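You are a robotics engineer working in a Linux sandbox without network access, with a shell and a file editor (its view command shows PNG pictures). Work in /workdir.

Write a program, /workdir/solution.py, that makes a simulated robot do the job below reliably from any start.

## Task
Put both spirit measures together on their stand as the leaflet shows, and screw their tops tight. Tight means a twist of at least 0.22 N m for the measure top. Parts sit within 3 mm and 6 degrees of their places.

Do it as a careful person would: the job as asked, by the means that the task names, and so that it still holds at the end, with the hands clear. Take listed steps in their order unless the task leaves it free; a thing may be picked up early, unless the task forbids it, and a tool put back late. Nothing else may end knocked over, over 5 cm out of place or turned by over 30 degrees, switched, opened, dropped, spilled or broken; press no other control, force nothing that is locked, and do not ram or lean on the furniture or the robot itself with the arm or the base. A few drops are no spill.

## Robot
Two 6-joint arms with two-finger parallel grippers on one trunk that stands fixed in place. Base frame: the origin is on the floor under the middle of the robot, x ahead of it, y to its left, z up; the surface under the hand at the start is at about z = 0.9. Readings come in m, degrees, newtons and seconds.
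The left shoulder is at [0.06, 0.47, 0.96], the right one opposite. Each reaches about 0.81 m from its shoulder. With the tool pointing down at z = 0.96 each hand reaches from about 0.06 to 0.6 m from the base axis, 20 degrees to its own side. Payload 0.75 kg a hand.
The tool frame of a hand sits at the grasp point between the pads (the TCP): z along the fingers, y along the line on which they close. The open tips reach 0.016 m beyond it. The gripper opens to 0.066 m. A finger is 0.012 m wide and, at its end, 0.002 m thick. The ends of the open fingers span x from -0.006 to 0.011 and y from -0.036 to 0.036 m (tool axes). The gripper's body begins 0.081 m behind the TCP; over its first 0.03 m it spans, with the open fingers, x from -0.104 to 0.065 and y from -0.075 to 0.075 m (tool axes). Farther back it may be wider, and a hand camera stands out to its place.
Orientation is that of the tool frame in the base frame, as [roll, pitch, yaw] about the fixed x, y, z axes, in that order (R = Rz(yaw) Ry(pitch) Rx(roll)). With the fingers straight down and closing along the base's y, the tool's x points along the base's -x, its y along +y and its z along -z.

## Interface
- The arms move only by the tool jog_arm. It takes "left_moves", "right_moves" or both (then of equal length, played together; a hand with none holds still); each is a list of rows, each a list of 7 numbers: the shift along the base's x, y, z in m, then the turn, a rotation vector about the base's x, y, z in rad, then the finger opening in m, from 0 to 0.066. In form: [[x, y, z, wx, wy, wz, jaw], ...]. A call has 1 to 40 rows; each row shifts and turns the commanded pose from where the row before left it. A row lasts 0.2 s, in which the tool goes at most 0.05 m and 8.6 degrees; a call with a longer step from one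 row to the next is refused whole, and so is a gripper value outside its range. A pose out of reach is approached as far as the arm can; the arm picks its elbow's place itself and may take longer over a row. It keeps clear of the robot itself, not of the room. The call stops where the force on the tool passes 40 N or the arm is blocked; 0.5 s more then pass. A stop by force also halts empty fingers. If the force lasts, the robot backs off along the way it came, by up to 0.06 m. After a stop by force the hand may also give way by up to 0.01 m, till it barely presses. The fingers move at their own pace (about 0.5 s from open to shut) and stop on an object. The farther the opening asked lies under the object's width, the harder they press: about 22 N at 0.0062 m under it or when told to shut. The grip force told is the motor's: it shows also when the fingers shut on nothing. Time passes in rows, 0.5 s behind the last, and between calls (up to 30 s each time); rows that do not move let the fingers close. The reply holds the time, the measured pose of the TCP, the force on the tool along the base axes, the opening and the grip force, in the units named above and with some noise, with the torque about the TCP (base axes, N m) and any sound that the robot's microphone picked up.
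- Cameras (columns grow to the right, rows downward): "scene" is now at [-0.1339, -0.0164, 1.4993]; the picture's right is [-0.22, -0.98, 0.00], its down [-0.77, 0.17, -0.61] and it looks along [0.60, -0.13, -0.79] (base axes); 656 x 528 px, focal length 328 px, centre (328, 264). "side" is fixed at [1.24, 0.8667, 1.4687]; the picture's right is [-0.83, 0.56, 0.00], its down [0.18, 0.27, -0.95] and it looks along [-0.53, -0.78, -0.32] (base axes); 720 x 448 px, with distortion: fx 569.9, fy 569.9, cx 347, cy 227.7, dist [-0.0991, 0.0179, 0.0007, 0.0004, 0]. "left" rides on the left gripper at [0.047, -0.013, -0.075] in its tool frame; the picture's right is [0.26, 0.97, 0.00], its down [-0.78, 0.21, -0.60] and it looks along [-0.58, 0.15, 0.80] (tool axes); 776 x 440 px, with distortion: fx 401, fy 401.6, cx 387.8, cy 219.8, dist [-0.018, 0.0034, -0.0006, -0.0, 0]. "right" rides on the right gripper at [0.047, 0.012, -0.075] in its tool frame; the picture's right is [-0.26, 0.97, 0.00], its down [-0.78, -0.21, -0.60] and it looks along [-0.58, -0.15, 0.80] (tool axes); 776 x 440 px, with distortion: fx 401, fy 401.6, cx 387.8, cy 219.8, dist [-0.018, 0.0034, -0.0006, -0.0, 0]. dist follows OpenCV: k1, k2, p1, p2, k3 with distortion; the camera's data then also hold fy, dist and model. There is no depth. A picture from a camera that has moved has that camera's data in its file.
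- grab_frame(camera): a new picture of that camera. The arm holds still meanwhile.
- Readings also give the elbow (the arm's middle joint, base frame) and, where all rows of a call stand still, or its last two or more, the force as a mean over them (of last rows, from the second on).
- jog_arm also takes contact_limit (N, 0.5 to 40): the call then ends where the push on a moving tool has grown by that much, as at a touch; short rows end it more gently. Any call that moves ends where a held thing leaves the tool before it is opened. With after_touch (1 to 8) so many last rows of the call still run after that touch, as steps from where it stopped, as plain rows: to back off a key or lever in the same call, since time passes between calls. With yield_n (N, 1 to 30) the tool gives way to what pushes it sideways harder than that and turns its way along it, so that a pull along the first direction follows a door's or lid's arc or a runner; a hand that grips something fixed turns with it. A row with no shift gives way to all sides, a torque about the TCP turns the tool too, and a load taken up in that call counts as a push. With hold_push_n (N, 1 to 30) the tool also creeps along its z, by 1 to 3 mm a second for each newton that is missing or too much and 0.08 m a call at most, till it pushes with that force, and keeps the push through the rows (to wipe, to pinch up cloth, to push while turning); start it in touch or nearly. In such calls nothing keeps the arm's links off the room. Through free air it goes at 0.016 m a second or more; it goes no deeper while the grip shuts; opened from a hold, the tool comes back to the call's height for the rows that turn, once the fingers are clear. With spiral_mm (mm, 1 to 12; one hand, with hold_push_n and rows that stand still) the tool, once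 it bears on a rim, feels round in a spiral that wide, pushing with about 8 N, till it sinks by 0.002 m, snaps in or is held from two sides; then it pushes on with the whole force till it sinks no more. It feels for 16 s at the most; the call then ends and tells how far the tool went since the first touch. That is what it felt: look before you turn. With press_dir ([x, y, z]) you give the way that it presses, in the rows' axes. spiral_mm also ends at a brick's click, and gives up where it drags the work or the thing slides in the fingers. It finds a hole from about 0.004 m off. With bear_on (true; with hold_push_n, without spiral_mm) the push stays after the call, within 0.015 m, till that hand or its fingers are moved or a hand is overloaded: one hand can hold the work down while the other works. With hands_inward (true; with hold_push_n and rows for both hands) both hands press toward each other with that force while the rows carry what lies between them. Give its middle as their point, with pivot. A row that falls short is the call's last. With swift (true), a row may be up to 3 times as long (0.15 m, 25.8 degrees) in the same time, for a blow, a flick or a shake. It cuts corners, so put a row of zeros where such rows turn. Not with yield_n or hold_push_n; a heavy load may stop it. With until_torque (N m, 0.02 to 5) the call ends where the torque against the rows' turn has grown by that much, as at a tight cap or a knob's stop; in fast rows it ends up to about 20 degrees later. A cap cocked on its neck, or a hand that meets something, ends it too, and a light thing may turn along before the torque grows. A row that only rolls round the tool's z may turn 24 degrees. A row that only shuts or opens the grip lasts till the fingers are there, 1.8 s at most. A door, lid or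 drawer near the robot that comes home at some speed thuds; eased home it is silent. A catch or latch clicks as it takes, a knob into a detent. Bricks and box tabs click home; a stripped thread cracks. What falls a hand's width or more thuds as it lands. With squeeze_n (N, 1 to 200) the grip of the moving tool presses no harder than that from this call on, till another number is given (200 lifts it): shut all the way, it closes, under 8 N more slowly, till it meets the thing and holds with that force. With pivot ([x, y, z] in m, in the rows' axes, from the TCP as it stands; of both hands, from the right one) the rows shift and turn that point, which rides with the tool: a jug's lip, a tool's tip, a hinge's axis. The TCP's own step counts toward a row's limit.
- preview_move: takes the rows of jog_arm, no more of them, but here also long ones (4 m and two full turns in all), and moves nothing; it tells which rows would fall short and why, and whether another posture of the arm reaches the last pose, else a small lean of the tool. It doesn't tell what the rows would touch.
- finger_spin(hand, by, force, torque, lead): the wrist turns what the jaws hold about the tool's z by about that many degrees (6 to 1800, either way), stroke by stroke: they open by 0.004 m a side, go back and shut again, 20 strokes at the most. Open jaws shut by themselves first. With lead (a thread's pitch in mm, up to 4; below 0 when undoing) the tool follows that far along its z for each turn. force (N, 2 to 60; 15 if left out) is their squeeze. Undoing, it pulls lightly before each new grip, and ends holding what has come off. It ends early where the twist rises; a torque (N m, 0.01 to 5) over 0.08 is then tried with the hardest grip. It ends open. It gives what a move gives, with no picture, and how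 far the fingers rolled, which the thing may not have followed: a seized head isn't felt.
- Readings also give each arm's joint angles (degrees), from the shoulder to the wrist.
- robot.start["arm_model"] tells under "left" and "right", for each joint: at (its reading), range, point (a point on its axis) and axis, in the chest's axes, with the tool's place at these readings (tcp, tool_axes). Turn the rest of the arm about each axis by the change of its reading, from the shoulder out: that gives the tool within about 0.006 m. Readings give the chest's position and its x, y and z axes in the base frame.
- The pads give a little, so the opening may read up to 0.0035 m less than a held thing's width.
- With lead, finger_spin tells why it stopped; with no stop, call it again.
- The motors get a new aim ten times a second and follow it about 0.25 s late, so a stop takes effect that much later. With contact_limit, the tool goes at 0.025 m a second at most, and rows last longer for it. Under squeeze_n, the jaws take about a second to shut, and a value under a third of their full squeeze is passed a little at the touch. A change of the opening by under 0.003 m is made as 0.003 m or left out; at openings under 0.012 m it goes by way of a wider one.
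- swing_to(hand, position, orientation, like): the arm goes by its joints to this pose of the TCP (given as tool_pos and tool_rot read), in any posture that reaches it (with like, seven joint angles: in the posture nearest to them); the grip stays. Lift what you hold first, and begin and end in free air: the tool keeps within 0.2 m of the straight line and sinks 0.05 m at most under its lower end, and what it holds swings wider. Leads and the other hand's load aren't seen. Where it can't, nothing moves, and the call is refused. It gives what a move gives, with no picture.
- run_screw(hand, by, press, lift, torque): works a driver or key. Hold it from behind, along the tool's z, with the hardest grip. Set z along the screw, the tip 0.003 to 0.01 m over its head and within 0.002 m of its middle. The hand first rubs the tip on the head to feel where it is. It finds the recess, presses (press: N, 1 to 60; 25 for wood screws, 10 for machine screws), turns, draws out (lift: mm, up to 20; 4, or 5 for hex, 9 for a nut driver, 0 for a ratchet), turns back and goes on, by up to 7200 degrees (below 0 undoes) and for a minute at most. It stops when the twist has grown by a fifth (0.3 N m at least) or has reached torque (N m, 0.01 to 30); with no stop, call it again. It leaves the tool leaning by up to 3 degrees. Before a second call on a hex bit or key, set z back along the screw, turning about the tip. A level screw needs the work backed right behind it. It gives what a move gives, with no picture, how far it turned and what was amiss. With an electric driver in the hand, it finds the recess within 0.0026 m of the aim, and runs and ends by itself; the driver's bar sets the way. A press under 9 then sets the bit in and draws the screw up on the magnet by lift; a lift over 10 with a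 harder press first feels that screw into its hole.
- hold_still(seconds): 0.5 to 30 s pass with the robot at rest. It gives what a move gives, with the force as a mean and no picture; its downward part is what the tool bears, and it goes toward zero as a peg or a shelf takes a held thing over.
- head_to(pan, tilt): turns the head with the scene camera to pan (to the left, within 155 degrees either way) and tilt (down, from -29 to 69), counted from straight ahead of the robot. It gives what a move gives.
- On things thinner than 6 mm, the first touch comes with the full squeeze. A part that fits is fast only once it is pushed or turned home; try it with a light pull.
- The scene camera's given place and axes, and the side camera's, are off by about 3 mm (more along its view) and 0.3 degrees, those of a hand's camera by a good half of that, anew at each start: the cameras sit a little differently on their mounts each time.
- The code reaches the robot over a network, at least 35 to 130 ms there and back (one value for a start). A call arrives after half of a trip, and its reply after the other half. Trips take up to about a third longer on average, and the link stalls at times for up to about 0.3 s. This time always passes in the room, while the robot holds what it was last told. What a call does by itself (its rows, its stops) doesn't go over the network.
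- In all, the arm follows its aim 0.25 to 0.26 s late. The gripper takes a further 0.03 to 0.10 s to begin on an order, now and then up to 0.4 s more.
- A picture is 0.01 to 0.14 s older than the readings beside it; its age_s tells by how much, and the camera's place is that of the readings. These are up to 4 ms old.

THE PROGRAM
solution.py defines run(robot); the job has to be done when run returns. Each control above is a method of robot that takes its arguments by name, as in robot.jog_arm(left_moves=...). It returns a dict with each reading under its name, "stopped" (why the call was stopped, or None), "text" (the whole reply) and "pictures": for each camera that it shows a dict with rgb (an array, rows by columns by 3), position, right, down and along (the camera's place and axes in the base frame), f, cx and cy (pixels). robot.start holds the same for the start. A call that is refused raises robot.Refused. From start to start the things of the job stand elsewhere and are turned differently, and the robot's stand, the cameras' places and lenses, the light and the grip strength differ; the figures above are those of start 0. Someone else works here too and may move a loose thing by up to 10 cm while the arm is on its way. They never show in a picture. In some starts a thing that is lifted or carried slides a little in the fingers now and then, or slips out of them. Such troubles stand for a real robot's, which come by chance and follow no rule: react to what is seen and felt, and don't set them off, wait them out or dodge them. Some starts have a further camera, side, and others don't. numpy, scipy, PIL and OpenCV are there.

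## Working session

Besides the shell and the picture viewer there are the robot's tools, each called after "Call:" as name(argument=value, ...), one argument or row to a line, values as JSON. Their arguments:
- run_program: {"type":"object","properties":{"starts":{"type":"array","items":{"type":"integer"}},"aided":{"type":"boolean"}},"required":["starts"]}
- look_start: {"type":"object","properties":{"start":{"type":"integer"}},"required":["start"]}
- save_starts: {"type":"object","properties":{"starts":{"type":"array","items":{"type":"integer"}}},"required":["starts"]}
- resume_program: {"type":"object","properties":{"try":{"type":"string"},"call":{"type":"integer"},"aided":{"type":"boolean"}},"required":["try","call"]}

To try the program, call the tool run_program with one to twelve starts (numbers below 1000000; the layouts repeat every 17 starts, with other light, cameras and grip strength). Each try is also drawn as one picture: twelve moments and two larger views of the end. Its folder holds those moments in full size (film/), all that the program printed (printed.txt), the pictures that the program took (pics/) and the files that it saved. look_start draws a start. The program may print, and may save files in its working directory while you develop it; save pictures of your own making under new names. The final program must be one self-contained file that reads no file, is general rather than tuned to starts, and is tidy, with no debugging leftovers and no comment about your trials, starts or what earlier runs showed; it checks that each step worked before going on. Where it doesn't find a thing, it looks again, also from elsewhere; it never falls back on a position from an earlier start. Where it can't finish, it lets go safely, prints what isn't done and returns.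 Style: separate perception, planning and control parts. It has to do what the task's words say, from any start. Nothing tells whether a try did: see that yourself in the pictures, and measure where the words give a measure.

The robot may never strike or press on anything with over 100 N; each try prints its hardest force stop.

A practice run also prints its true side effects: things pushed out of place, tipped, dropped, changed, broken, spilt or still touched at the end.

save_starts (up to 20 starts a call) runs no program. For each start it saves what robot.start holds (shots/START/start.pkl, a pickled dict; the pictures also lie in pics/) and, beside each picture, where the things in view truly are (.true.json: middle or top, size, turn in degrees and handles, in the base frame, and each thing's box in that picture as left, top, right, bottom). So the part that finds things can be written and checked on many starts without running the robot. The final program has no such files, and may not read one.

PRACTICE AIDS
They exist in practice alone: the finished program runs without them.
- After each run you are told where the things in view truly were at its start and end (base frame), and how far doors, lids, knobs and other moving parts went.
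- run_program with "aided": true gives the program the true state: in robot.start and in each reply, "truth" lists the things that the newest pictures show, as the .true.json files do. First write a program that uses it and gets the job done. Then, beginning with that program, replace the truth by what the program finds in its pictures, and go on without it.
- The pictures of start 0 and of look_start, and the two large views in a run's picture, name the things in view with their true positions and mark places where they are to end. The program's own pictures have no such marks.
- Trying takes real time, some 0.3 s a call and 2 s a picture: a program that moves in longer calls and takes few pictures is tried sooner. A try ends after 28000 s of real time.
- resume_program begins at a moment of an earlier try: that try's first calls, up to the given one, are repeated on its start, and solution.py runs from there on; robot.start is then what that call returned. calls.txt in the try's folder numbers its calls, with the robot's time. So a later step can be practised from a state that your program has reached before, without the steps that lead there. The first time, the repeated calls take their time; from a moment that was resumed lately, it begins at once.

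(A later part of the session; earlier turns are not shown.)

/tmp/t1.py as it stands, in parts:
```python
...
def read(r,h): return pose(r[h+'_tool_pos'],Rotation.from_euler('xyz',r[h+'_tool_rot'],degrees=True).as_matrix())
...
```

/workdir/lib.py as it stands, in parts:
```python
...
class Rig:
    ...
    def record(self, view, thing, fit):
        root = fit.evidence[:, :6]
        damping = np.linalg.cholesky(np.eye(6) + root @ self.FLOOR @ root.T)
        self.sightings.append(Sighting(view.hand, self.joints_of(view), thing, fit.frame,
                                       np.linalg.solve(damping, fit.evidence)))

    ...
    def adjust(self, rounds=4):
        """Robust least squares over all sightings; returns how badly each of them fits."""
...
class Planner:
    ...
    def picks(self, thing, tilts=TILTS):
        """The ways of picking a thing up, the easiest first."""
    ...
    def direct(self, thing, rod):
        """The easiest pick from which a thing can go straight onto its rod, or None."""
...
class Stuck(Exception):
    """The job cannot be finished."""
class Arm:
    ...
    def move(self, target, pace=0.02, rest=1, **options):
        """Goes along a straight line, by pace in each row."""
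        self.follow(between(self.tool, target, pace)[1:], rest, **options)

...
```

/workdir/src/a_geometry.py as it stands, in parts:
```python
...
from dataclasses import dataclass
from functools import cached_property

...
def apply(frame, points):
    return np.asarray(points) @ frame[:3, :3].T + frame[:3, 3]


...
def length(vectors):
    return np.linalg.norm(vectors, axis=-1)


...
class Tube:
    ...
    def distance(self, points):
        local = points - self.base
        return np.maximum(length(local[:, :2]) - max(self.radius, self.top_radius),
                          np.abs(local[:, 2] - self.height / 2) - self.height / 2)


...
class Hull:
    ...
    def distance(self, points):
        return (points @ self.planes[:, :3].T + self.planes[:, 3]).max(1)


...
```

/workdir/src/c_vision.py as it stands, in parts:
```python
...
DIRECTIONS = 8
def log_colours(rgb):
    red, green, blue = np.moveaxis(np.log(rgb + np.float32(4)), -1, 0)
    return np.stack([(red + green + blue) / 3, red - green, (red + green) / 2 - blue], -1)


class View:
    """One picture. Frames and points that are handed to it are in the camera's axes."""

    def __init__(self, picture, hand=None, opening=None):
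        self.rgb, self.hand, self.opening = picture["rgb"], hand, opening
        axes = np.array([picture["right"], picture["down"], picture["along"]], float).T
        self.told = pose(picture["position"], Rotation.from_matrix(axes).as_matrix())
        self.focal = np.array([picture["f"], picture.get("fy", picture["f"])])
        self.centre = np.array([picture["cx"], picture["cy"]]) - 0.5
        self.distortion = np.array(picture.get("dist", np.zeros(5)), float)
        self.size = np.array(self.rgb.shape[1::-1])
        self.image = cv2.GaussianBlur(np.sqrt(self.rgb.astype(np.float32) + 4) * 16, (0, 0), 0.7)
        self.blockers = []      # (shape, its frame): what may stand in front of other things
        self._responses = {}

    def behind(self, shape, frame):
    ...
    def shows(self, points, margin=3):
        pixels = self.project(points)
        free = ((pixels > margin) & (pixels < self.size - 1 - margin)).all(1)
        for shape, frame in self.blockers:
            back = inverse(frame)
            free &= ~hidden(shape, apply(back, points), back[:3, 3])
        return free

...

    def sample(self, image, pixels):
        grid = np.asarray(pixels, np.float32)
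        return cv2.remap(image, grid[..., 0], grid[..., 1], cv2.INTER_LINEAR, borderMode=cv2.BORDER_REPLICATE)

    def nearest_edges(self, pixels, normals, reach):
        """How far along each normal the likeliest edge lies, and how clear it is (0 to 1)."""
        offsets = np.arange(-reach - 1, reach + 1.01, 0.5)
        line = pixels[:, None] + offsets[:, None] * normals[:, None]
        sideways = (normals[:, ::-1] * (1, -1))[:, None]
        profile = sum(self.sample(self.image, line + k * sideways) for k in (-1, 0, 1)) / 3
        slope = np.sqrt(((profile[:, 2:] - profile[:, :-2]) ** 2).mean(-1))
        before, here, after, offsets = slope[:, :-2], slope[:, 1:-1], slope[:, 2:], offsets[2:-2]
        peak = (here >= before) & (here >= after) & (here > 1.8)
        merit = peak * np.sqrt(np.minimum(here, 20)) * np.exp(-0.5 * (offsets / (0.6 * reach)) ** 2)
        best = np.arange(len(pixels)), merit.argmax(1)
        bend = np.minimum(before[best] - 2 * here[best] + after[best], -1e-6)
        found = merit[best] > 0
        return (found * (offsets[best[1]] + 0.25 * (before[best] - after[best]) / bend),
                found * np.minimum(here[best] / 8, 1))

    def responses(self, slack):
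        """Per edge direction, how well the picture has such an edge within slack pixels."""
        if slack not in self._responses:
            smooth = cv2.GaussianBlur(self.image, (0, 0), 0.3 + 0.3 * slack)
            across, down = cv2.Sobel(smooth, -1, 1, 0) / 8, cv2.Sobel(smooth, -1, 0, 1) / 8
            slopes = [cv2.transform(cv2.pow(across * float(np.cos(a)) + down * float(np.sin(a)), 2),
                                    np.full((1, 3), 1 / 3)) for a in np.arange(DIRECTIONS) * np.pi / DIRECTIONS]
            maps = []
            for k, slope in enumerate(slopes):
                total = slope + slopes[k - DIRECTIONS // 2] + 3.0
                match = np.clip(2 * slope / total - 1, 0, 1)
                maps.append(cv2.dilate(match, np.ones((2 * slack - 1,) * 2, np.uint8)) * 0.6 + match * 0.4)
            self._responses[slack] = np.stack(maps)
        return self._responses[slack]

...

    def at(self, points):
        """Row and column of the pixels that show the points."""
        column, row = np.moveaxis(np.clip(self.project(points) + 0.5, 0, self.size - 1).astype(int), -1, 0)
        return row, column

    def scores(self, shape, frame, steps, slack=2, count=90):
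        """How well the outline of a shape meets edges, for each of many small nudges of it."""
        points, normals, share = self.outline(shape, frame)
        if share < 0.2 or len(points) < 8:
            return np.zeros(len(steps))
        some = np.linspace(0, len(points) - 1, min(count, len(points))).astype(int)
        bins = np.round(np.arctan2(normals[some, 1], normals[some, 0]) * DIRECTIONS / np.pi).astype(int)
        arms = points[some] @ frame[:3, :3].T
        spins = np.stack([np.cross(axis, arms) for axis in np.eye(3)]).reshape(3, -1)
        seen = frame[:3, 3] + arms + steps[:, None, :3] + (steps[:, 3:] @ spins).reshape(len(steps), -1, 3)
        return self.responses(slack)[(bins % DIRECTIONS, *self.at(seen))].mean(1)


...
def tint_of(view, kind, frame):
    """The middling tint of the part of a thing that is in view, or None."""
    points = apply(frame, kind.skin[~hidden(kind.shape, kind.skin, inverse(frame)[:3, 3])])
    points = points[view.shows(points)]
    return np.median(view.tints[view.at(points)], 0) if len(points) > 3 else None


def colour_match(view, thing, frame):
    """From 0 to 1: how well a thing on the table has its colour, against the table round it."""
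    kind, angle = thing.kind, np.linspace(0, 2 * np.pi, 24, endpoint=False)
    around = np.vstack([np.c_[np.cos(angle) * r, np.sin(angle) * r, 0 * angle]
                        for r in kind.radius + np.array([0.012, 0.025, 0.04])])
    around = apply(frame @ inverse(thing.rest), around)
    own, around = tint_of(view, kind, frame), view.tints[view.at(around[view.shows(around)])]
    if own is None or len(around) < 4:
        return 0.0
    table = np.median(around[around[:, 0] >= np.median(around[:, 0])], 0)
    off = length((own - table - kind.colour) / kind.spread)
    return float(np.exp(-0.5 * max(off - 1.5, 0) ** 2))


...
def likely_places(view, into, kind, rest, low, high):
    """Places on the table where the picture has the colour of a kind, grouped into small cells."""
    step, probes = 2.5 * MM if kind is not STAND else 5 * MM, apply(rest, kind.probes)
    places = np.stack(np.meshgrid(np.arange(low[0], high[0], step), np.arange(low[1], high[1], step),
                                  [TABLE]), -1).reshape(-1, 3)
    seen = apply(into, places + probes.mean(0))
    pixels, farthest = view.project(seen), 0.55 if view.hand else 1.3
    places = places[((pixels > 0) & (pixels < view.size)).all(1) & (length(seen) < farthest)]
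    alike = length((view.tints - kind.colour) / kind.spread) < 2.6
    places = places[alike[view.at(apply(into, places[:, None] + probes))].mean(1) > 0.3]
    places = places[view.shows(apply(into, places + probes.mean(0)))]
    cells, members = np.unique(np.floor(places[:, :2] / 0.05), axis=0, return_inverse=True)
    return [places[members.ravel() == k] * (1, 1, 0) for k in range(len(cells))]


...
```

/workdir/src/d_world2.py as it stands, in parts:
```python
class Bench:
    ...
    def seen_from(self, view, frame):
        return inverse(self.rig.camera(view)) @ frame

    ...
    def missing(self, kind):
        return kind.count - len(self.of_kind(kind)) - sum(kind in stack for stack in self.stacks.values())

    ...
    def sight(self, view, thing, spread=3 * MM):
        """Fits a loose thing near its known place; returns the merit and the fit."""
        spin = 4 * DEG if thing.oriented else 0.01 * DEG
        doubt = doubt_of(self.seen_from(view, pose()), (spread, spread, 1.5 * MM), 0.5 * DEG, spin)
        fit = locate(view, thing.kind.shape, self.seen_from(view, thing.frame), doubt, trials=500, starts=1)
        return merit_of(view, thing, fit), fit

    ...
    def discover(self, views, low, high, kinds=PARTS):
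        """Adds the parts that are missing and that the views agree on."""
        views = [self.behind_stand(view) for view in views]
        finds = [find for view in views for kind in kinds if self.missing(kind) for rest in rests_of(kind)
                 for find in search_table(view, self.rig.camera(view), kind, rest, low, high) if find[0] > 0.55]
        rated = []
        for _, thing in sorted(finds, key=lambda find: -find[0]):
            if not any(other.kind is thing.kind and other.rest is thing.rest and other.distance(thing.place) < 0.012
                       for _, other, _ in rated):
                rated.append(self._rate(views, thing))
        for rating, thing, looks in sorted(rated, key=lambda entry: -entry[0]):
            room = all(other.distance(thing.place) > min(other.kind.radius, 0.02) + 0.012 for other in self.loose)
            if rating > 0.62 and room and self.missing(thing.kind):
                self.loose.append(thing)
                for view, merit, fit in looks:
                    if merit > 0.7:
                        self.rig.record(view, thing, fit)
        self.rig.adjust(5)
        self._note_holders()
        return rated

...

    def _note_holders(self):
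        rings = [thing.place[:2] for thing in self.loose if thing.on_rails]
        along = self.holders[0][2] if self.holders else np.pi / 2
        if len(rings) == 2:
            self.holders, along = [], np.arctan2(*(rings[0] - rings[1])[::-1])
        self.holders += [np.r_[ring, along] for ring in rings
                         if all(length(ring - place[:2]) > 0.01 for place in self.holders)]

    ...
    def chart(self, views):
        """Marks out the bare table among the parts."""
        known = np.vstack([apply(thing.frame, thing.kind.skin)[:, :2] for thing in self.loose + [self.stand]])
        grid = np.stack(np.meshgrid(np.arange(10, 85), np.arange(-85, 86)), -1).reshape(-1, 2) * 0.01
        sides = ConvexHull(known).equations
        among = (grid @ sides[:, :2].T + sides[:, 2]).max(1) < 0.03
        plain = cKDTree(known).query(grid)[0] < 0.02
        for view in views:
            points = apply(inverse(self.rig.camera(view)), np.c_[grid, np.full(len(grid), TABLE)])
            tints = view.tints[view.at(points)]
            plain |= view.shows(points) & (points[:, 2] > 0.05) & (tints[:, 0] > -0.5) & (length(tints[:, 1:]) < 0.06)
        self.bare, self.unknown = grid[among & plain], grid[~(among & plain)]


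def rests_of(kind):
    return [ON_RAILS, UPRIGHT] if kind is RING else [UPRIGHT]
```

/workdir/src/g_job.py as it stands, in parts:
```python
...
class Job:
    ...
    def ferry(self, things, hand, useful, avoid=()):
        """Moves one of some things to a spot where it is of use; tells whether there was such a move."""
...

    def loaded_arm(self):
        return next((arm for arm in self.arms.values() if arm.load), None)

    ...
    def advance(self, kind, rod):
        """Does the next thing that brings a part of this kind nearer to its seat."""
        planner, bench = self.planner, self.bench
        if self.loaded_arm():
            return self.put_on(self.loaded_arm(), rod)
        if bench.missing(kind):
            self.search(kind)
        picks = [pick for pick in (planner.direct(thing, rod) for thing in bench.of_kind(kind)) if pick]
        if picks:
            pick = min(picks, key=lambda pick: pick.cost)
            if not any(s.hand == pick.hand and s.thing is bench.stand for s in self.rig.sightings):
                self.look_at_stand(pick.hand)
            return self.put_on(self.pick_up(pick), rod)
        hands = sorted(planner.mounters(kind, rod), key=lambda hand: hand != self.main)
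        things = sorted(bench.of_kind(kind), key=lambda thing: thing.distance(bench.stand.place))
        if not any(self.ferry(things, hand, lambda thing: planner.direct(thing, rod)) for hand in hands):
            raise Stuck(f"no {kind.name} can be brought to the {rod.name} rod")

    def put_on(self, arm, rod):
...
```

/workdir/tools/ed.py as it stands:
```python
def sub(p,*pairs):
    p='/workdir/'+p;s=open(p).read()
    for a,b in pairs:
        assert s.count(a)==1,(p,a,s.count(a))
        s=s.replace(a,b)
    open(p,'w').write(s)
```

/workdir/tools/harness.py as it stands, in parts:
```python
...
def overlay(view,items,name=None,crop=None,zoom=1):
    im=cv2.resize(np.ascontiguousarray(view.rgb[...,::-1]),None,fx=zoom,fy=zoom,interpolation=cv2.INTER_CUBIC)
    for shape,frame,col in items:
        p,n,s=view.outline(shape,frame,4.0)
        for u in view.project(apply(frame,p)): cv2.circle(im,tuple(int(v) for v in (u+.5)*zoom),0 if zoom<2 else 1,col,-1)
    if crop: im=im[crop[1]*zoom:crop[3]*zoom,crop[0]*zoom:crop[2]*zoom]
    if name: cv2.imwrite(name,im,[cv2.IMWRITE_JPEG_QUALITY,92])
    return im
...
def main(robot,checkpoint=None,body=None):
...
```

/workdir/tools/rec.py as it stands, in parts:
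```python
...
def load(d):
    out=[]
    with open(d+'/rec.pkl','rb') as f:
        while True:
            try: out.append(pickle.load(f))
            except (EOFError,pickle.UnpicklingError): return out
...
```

View /workdir/view/m.png

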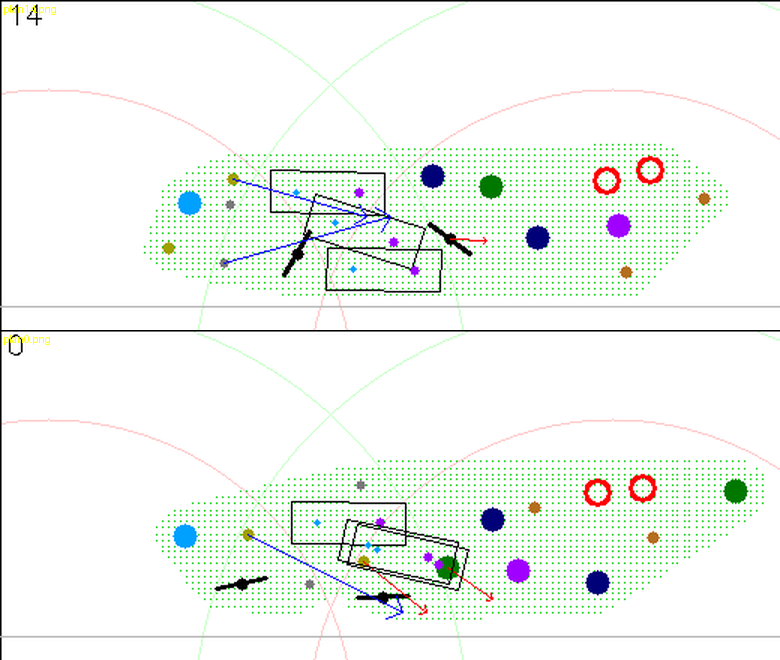

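```bash
cd /workdir; df -h . | tail -1; du -sh runs; free -m | head -2; python - <<'E'
import sys; sys.path[:0]=['tools']
from ed import sub
s=open('src/c_vision.py').read()
a=s.index("    def responses(self, slack):");b=s.index("    def at(self, points):")
s=s[:a]+s[b:]
s=s.replace('''class View:
''','''class Picture:
    """Pixels, and the maps that are made from them; only the newest maps are kept."""

    def __init__(self, rgb):
        self.rgb = rgb
        self.size = np.array(rgb.shape[1::-1])

    @lru_cache(maxsize=1)
    def tones(self):
        return cv2.GaussianBlur(np.sqrt(self.rgb.astype(np.float32) + 4) * 16, (0, 0), 0.7)

    @lru_cache(maxsize=2)
    def responses(self, slack):
        """Per edge direction, how well the picture has such an edge within slack pixels."""
        smooth = cv2.GaussianBlur(self.tones(), (0, 0), 0.3 + 0.3 * slack)
        across, down = cv2.Sobel(smooth, -1, 1, 0) / 8, cv2.Sobel(smooth, -1, 0, 1) / 8
        slopes = [cv2.transform(cv2.pow(across * float(np.cos(a)) + down * float(np.sin(a)), 2),
                                np.full((1, 3), 1 / 3)) for a in np.arange(DIRECTIONS) * np.pi / DIRECTIONS]
        maps = np.empty((DIRECTIONS, *slopes[0].shape), np.float32)
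        for k, slope in enumerate(slopes):
            match = np.clip(2 * slope / (slope + slopes[k - DIRECTIONS // 2] + 3.0) - 1, 0, 1)
            maps[k] = cv2.dilate(match, np.ones((2 * slack - 1,) * 2, np.uint8)) * 0.6 + match * 0.4
        return maps

    @lru_cache(maxsize=1)
    def tints(self):
        """Each pixel's log brightness, redness and yellowness against the table near it."""
        colours = log_colours(cv2.GaussianBlur(self.rgb.astype(np.float32), (0, 0), 1.3))
        small = cv2.resize(colours, None, fx=1 / 8, fy=1 / 8, interpolation=cv2.INTER_AREA)
        table = np.median(small[small[..., 0] > np.percentile(small[..., 0], 65)], 0)
        plain = (small[..., 0] > table[0] - 0.5) & (length(small[..., 1:] - table[1:]) < 0.05)
        weight = plain[..., None] * np.ones(3, np.float32)
        near = cv2.GaussianBlur((small - table) * weight, (0, 0), 6)
        near /= cv2.GaussianBlur(weight, (0, 0), 6) + 0.02
        return colours - table - cv2.resize(near, tuple(map(int, self.size)))


class View:
''')
open('src/c_vision.py','w').write(s)
sub('src/c_vision.py',('''        self.rgb, self.hand, self.opening = picture["rgb"], hand, opening''','''        self.picture, self.hand, self.opening = Picture(picture["rgb"]), hand, opening'''),
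('''        self.size = np.array(self.rgb.shape[1::-1])
        self.image = cv2.GaussianBlur(np.sqrt(self.rgb.astype(np.float32) + 4) * 16, (0, 0), 0.7)
''','''        self.size = self.picture.size
'''),('''        self._responses = {}
''',''),
('''    def sample(self, image, pixels):
        grid = np.asarray(pixels, np.float32)
        return cv2.remap(image, grid[..., 0], grid[..., 1], cv2.INTER_LINEAR, borderMode=cv2.BORDER_REPLICATE)
''','''    def tones_at(self, pixels):
        return cv2.remap(self.picture.tones(), pixels.astype(np.float32), None, cv2.INTER_LINEAR,
                         borderMode=cv2.BORDER_REPLICATE)

    def tints_at(self, points):
        return self.picture.tints()[self.at(points)]
'''),("self.sample(self.image, line + k * sideways)","self.tones_at(line + k * sideways)"),
("return self.responses(slack)[","return self.picture.responses(slack)["),
("view.tints[view.at(points)], 0)","view.tints_at(points), 0)"),("view.tints[view.at(around[view.shows(around)])]","view.tints_at(around[view.shows(around)])"),
("length((view.tints - kind.colour) / kind.spread) < 2.6\n    places = places[alike[view.at(apply(into, places[:, None] + probes))].mean(1) > 0.3]",
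 "length((view.tints_at(apply(into, places[:, None] + probes)) - kind.colour) / kind.spread) < 2.6\n    places = places[alike.mean(1) > 0.3]"))
sub('src/a_geometry.py',("import cached_property","import lru_cache"))
s=open('src/d_world2.py').read()
a=s.index("        rated = []\n");b=s.index("    def _note_holders")
s=s[:a]+'''        looks = {}
        for _, thing in sorted(finds, key=lambda find: -find[0]):
            if not any(other.kind is thing.kind and other.rest is thing.rest and other.distance(thing.place) < 0.012
                       for other in looks):
                looks[thing] = []
        for view, thing in itertools.product(views, looks):
            frame = self.seen_from(view, thing.frame)
            if length(frame[:3, 3]) < 0.55 and view.shows(apply(frame, thing.kind.skin)).mean() > 0.6:
                looks[thing].append((view, *self.sight(view, thing)))
        for thing in sorted(looks, key=lambda thing: -rating(looks[thing])):
            room = all(other.distance(thing.place) > min(other.kind.radius, 0.02) + 0.012 for other in self.loose)
            if rating(looks[thing]) > 0.62 and room and self.missing(thing.kind):
                self.loose.append(thing)
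                for view, merit, fit in looks[thing]:
                    if merit > 0.7:
                        self.rig.record(view, thing, fit)
        self.rig.adjust(5)
        self._note_holders()

'''+s[b:]
s=s.replace("view.tints[view.at(points)]","view.tints_at(points)").replace('''def rests_of(kind):''','''def rating(looks):
    """The mean merit of some looks at a thing, the near and free ones counting most."""
    merits = [merit for _, merit, _ in looks] + [0.4]
    return np.average(merits, weights=[fit.share * 0.3 / length(fit.frame[:3, 3]) for _, _, fit in looks] + [0.25])


def rests_of(kind):''')
open('src/d_world2.py','w').write(s)
sub('tools/harness.py',("view.rgb[","view.picture.rgb["))
sub('src/g_job.py',('''        if not any(self.ferry(things, hand, lambda thing: planner.direct(thing, rod)) for hand in hands):
            raise Stuck(f"no {kind.name} can be brought to the {rod.name} rod")
''','''        if not (any(self.ferry(things, hand, lambda thing: planner.direct(thing, rod)) for hand in hands)
                or any(self.make_room(thing) for thing in things)):
            raise Stuck(f"no {kind.name} can be brought to the {rod.name} rod")
'''),('''    def loaded_arm(self):''','''    def make_room(self, thing):
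        """Moves a neighbour away from a thing that is hemmed in; tells whether there was such a move."""
        near = [other for other in self.bench.loose if other is not thing and other.distance(thing.place) < 0.13]
        return self.ferry(sorted(near, key=lambda other: other.distance(thing.place)), self.main,
                          lambda other: other.distance(thing.place) > 0.13 and next(self.planner.picks(other), None))

    def loaded_arm(self):'''))
E
sh tools/build.sh
cat > tools/replay.py <<'E'
"""Replays the replies of a recorded run to the present program (open loop), as long as the calls match in kind."""
import sys,os,pickle,resource,time; sys.path[:0]=['/workdir','/workdir/tools']
import harness,lib
class Done(BaseException): pass
class Fake:
    class Refused(Exception): pass
    def __init__(s,d,upto): s.f=open(d+'/rec.pkl','rb');s.start=pickle.load(s.f)[2];s.left=upto
    def __getattr__(s,name):
        def call(**kw):
            n,k,r=pickle.load(s.f);s.left-=1
            if n!=name or s.left<0: raise Done(n,name)
            return r
        return call
if __name__=='__main__':
    d=os.path.abspath(sys.argv[1]);os.makedirs('/tmp/rp',exist_ok=True);os.chdir('/tmp/rp');open('log.txt','w')
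    try: harness.main(Fake(d,int(sys.argv[2])))
    except Done as e: print('done',e)
    print(open('log.txt').read()[-1500:],resource.getrusage(0).ru_maxrss/1e3,'MB',time.process_time())
E
OMP_NUM_THREADS=1 python tools/replay.py runs/017_start8 99
```

```text
/dev/vda        252G  2.9G   79G   4% /
1.4G	runs
               total        used        free      shared  buff/cache   available
Mem:            3984         358        3555          13         292        3626
done ('jog_arm', 'jog_arm')
  29    63 ?? search tall chamber
  71   183    found after 16 [(array([ 471.2, -608.2,    0. ]), [1.0, 0.0])]
  71   183 survey 16 [419.8 -22.2  93.6] cpu 69
  71   183 == push bar 50 ml
  71   183 pick push bar left [306.3 154.3] [ 2.5 30. ]
  74   191   see 0.79 [ 0.5 -0.3 -0.6] 
  83   202   held 0.49 0.50 [-0.2 -0.  -0.   2.  -2.7  0.4] gap 23.2
  85   205   held 0.45 0.46 [-0.2 -0.   0.1 -0.2  0.1  0.4] gap 23.2
  85   205   stand 2mm sup 0.73 share 0.41 off 1.6 yaw 0.2
  90   212   rim 152 [-0.4 -0.3 -0.1] -> [ -1.2  -0.2 -10.3]
  93   218   rim 52 [ 0.2 -0.1  8.8] -> [-0.4  1.  -6.1]
  95   222   let go [-0.4  0.8 22. ] gap 23.2
  99   228   stand 2mm sup 0.73 share 0.91 off 0.6 yaw 0.3
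  99   228   seat 1.08 [ 0.4 -0.4 -1.2  0.3 -0.8 -1.3] [([0.418, 0.028, 0.928], -88.0, 0)]
  99   228 == bring
  99   228 pick cork collar right [ 345.8 -175.2] [ 0. 10.]
 292.368 MB 74.168554789
```

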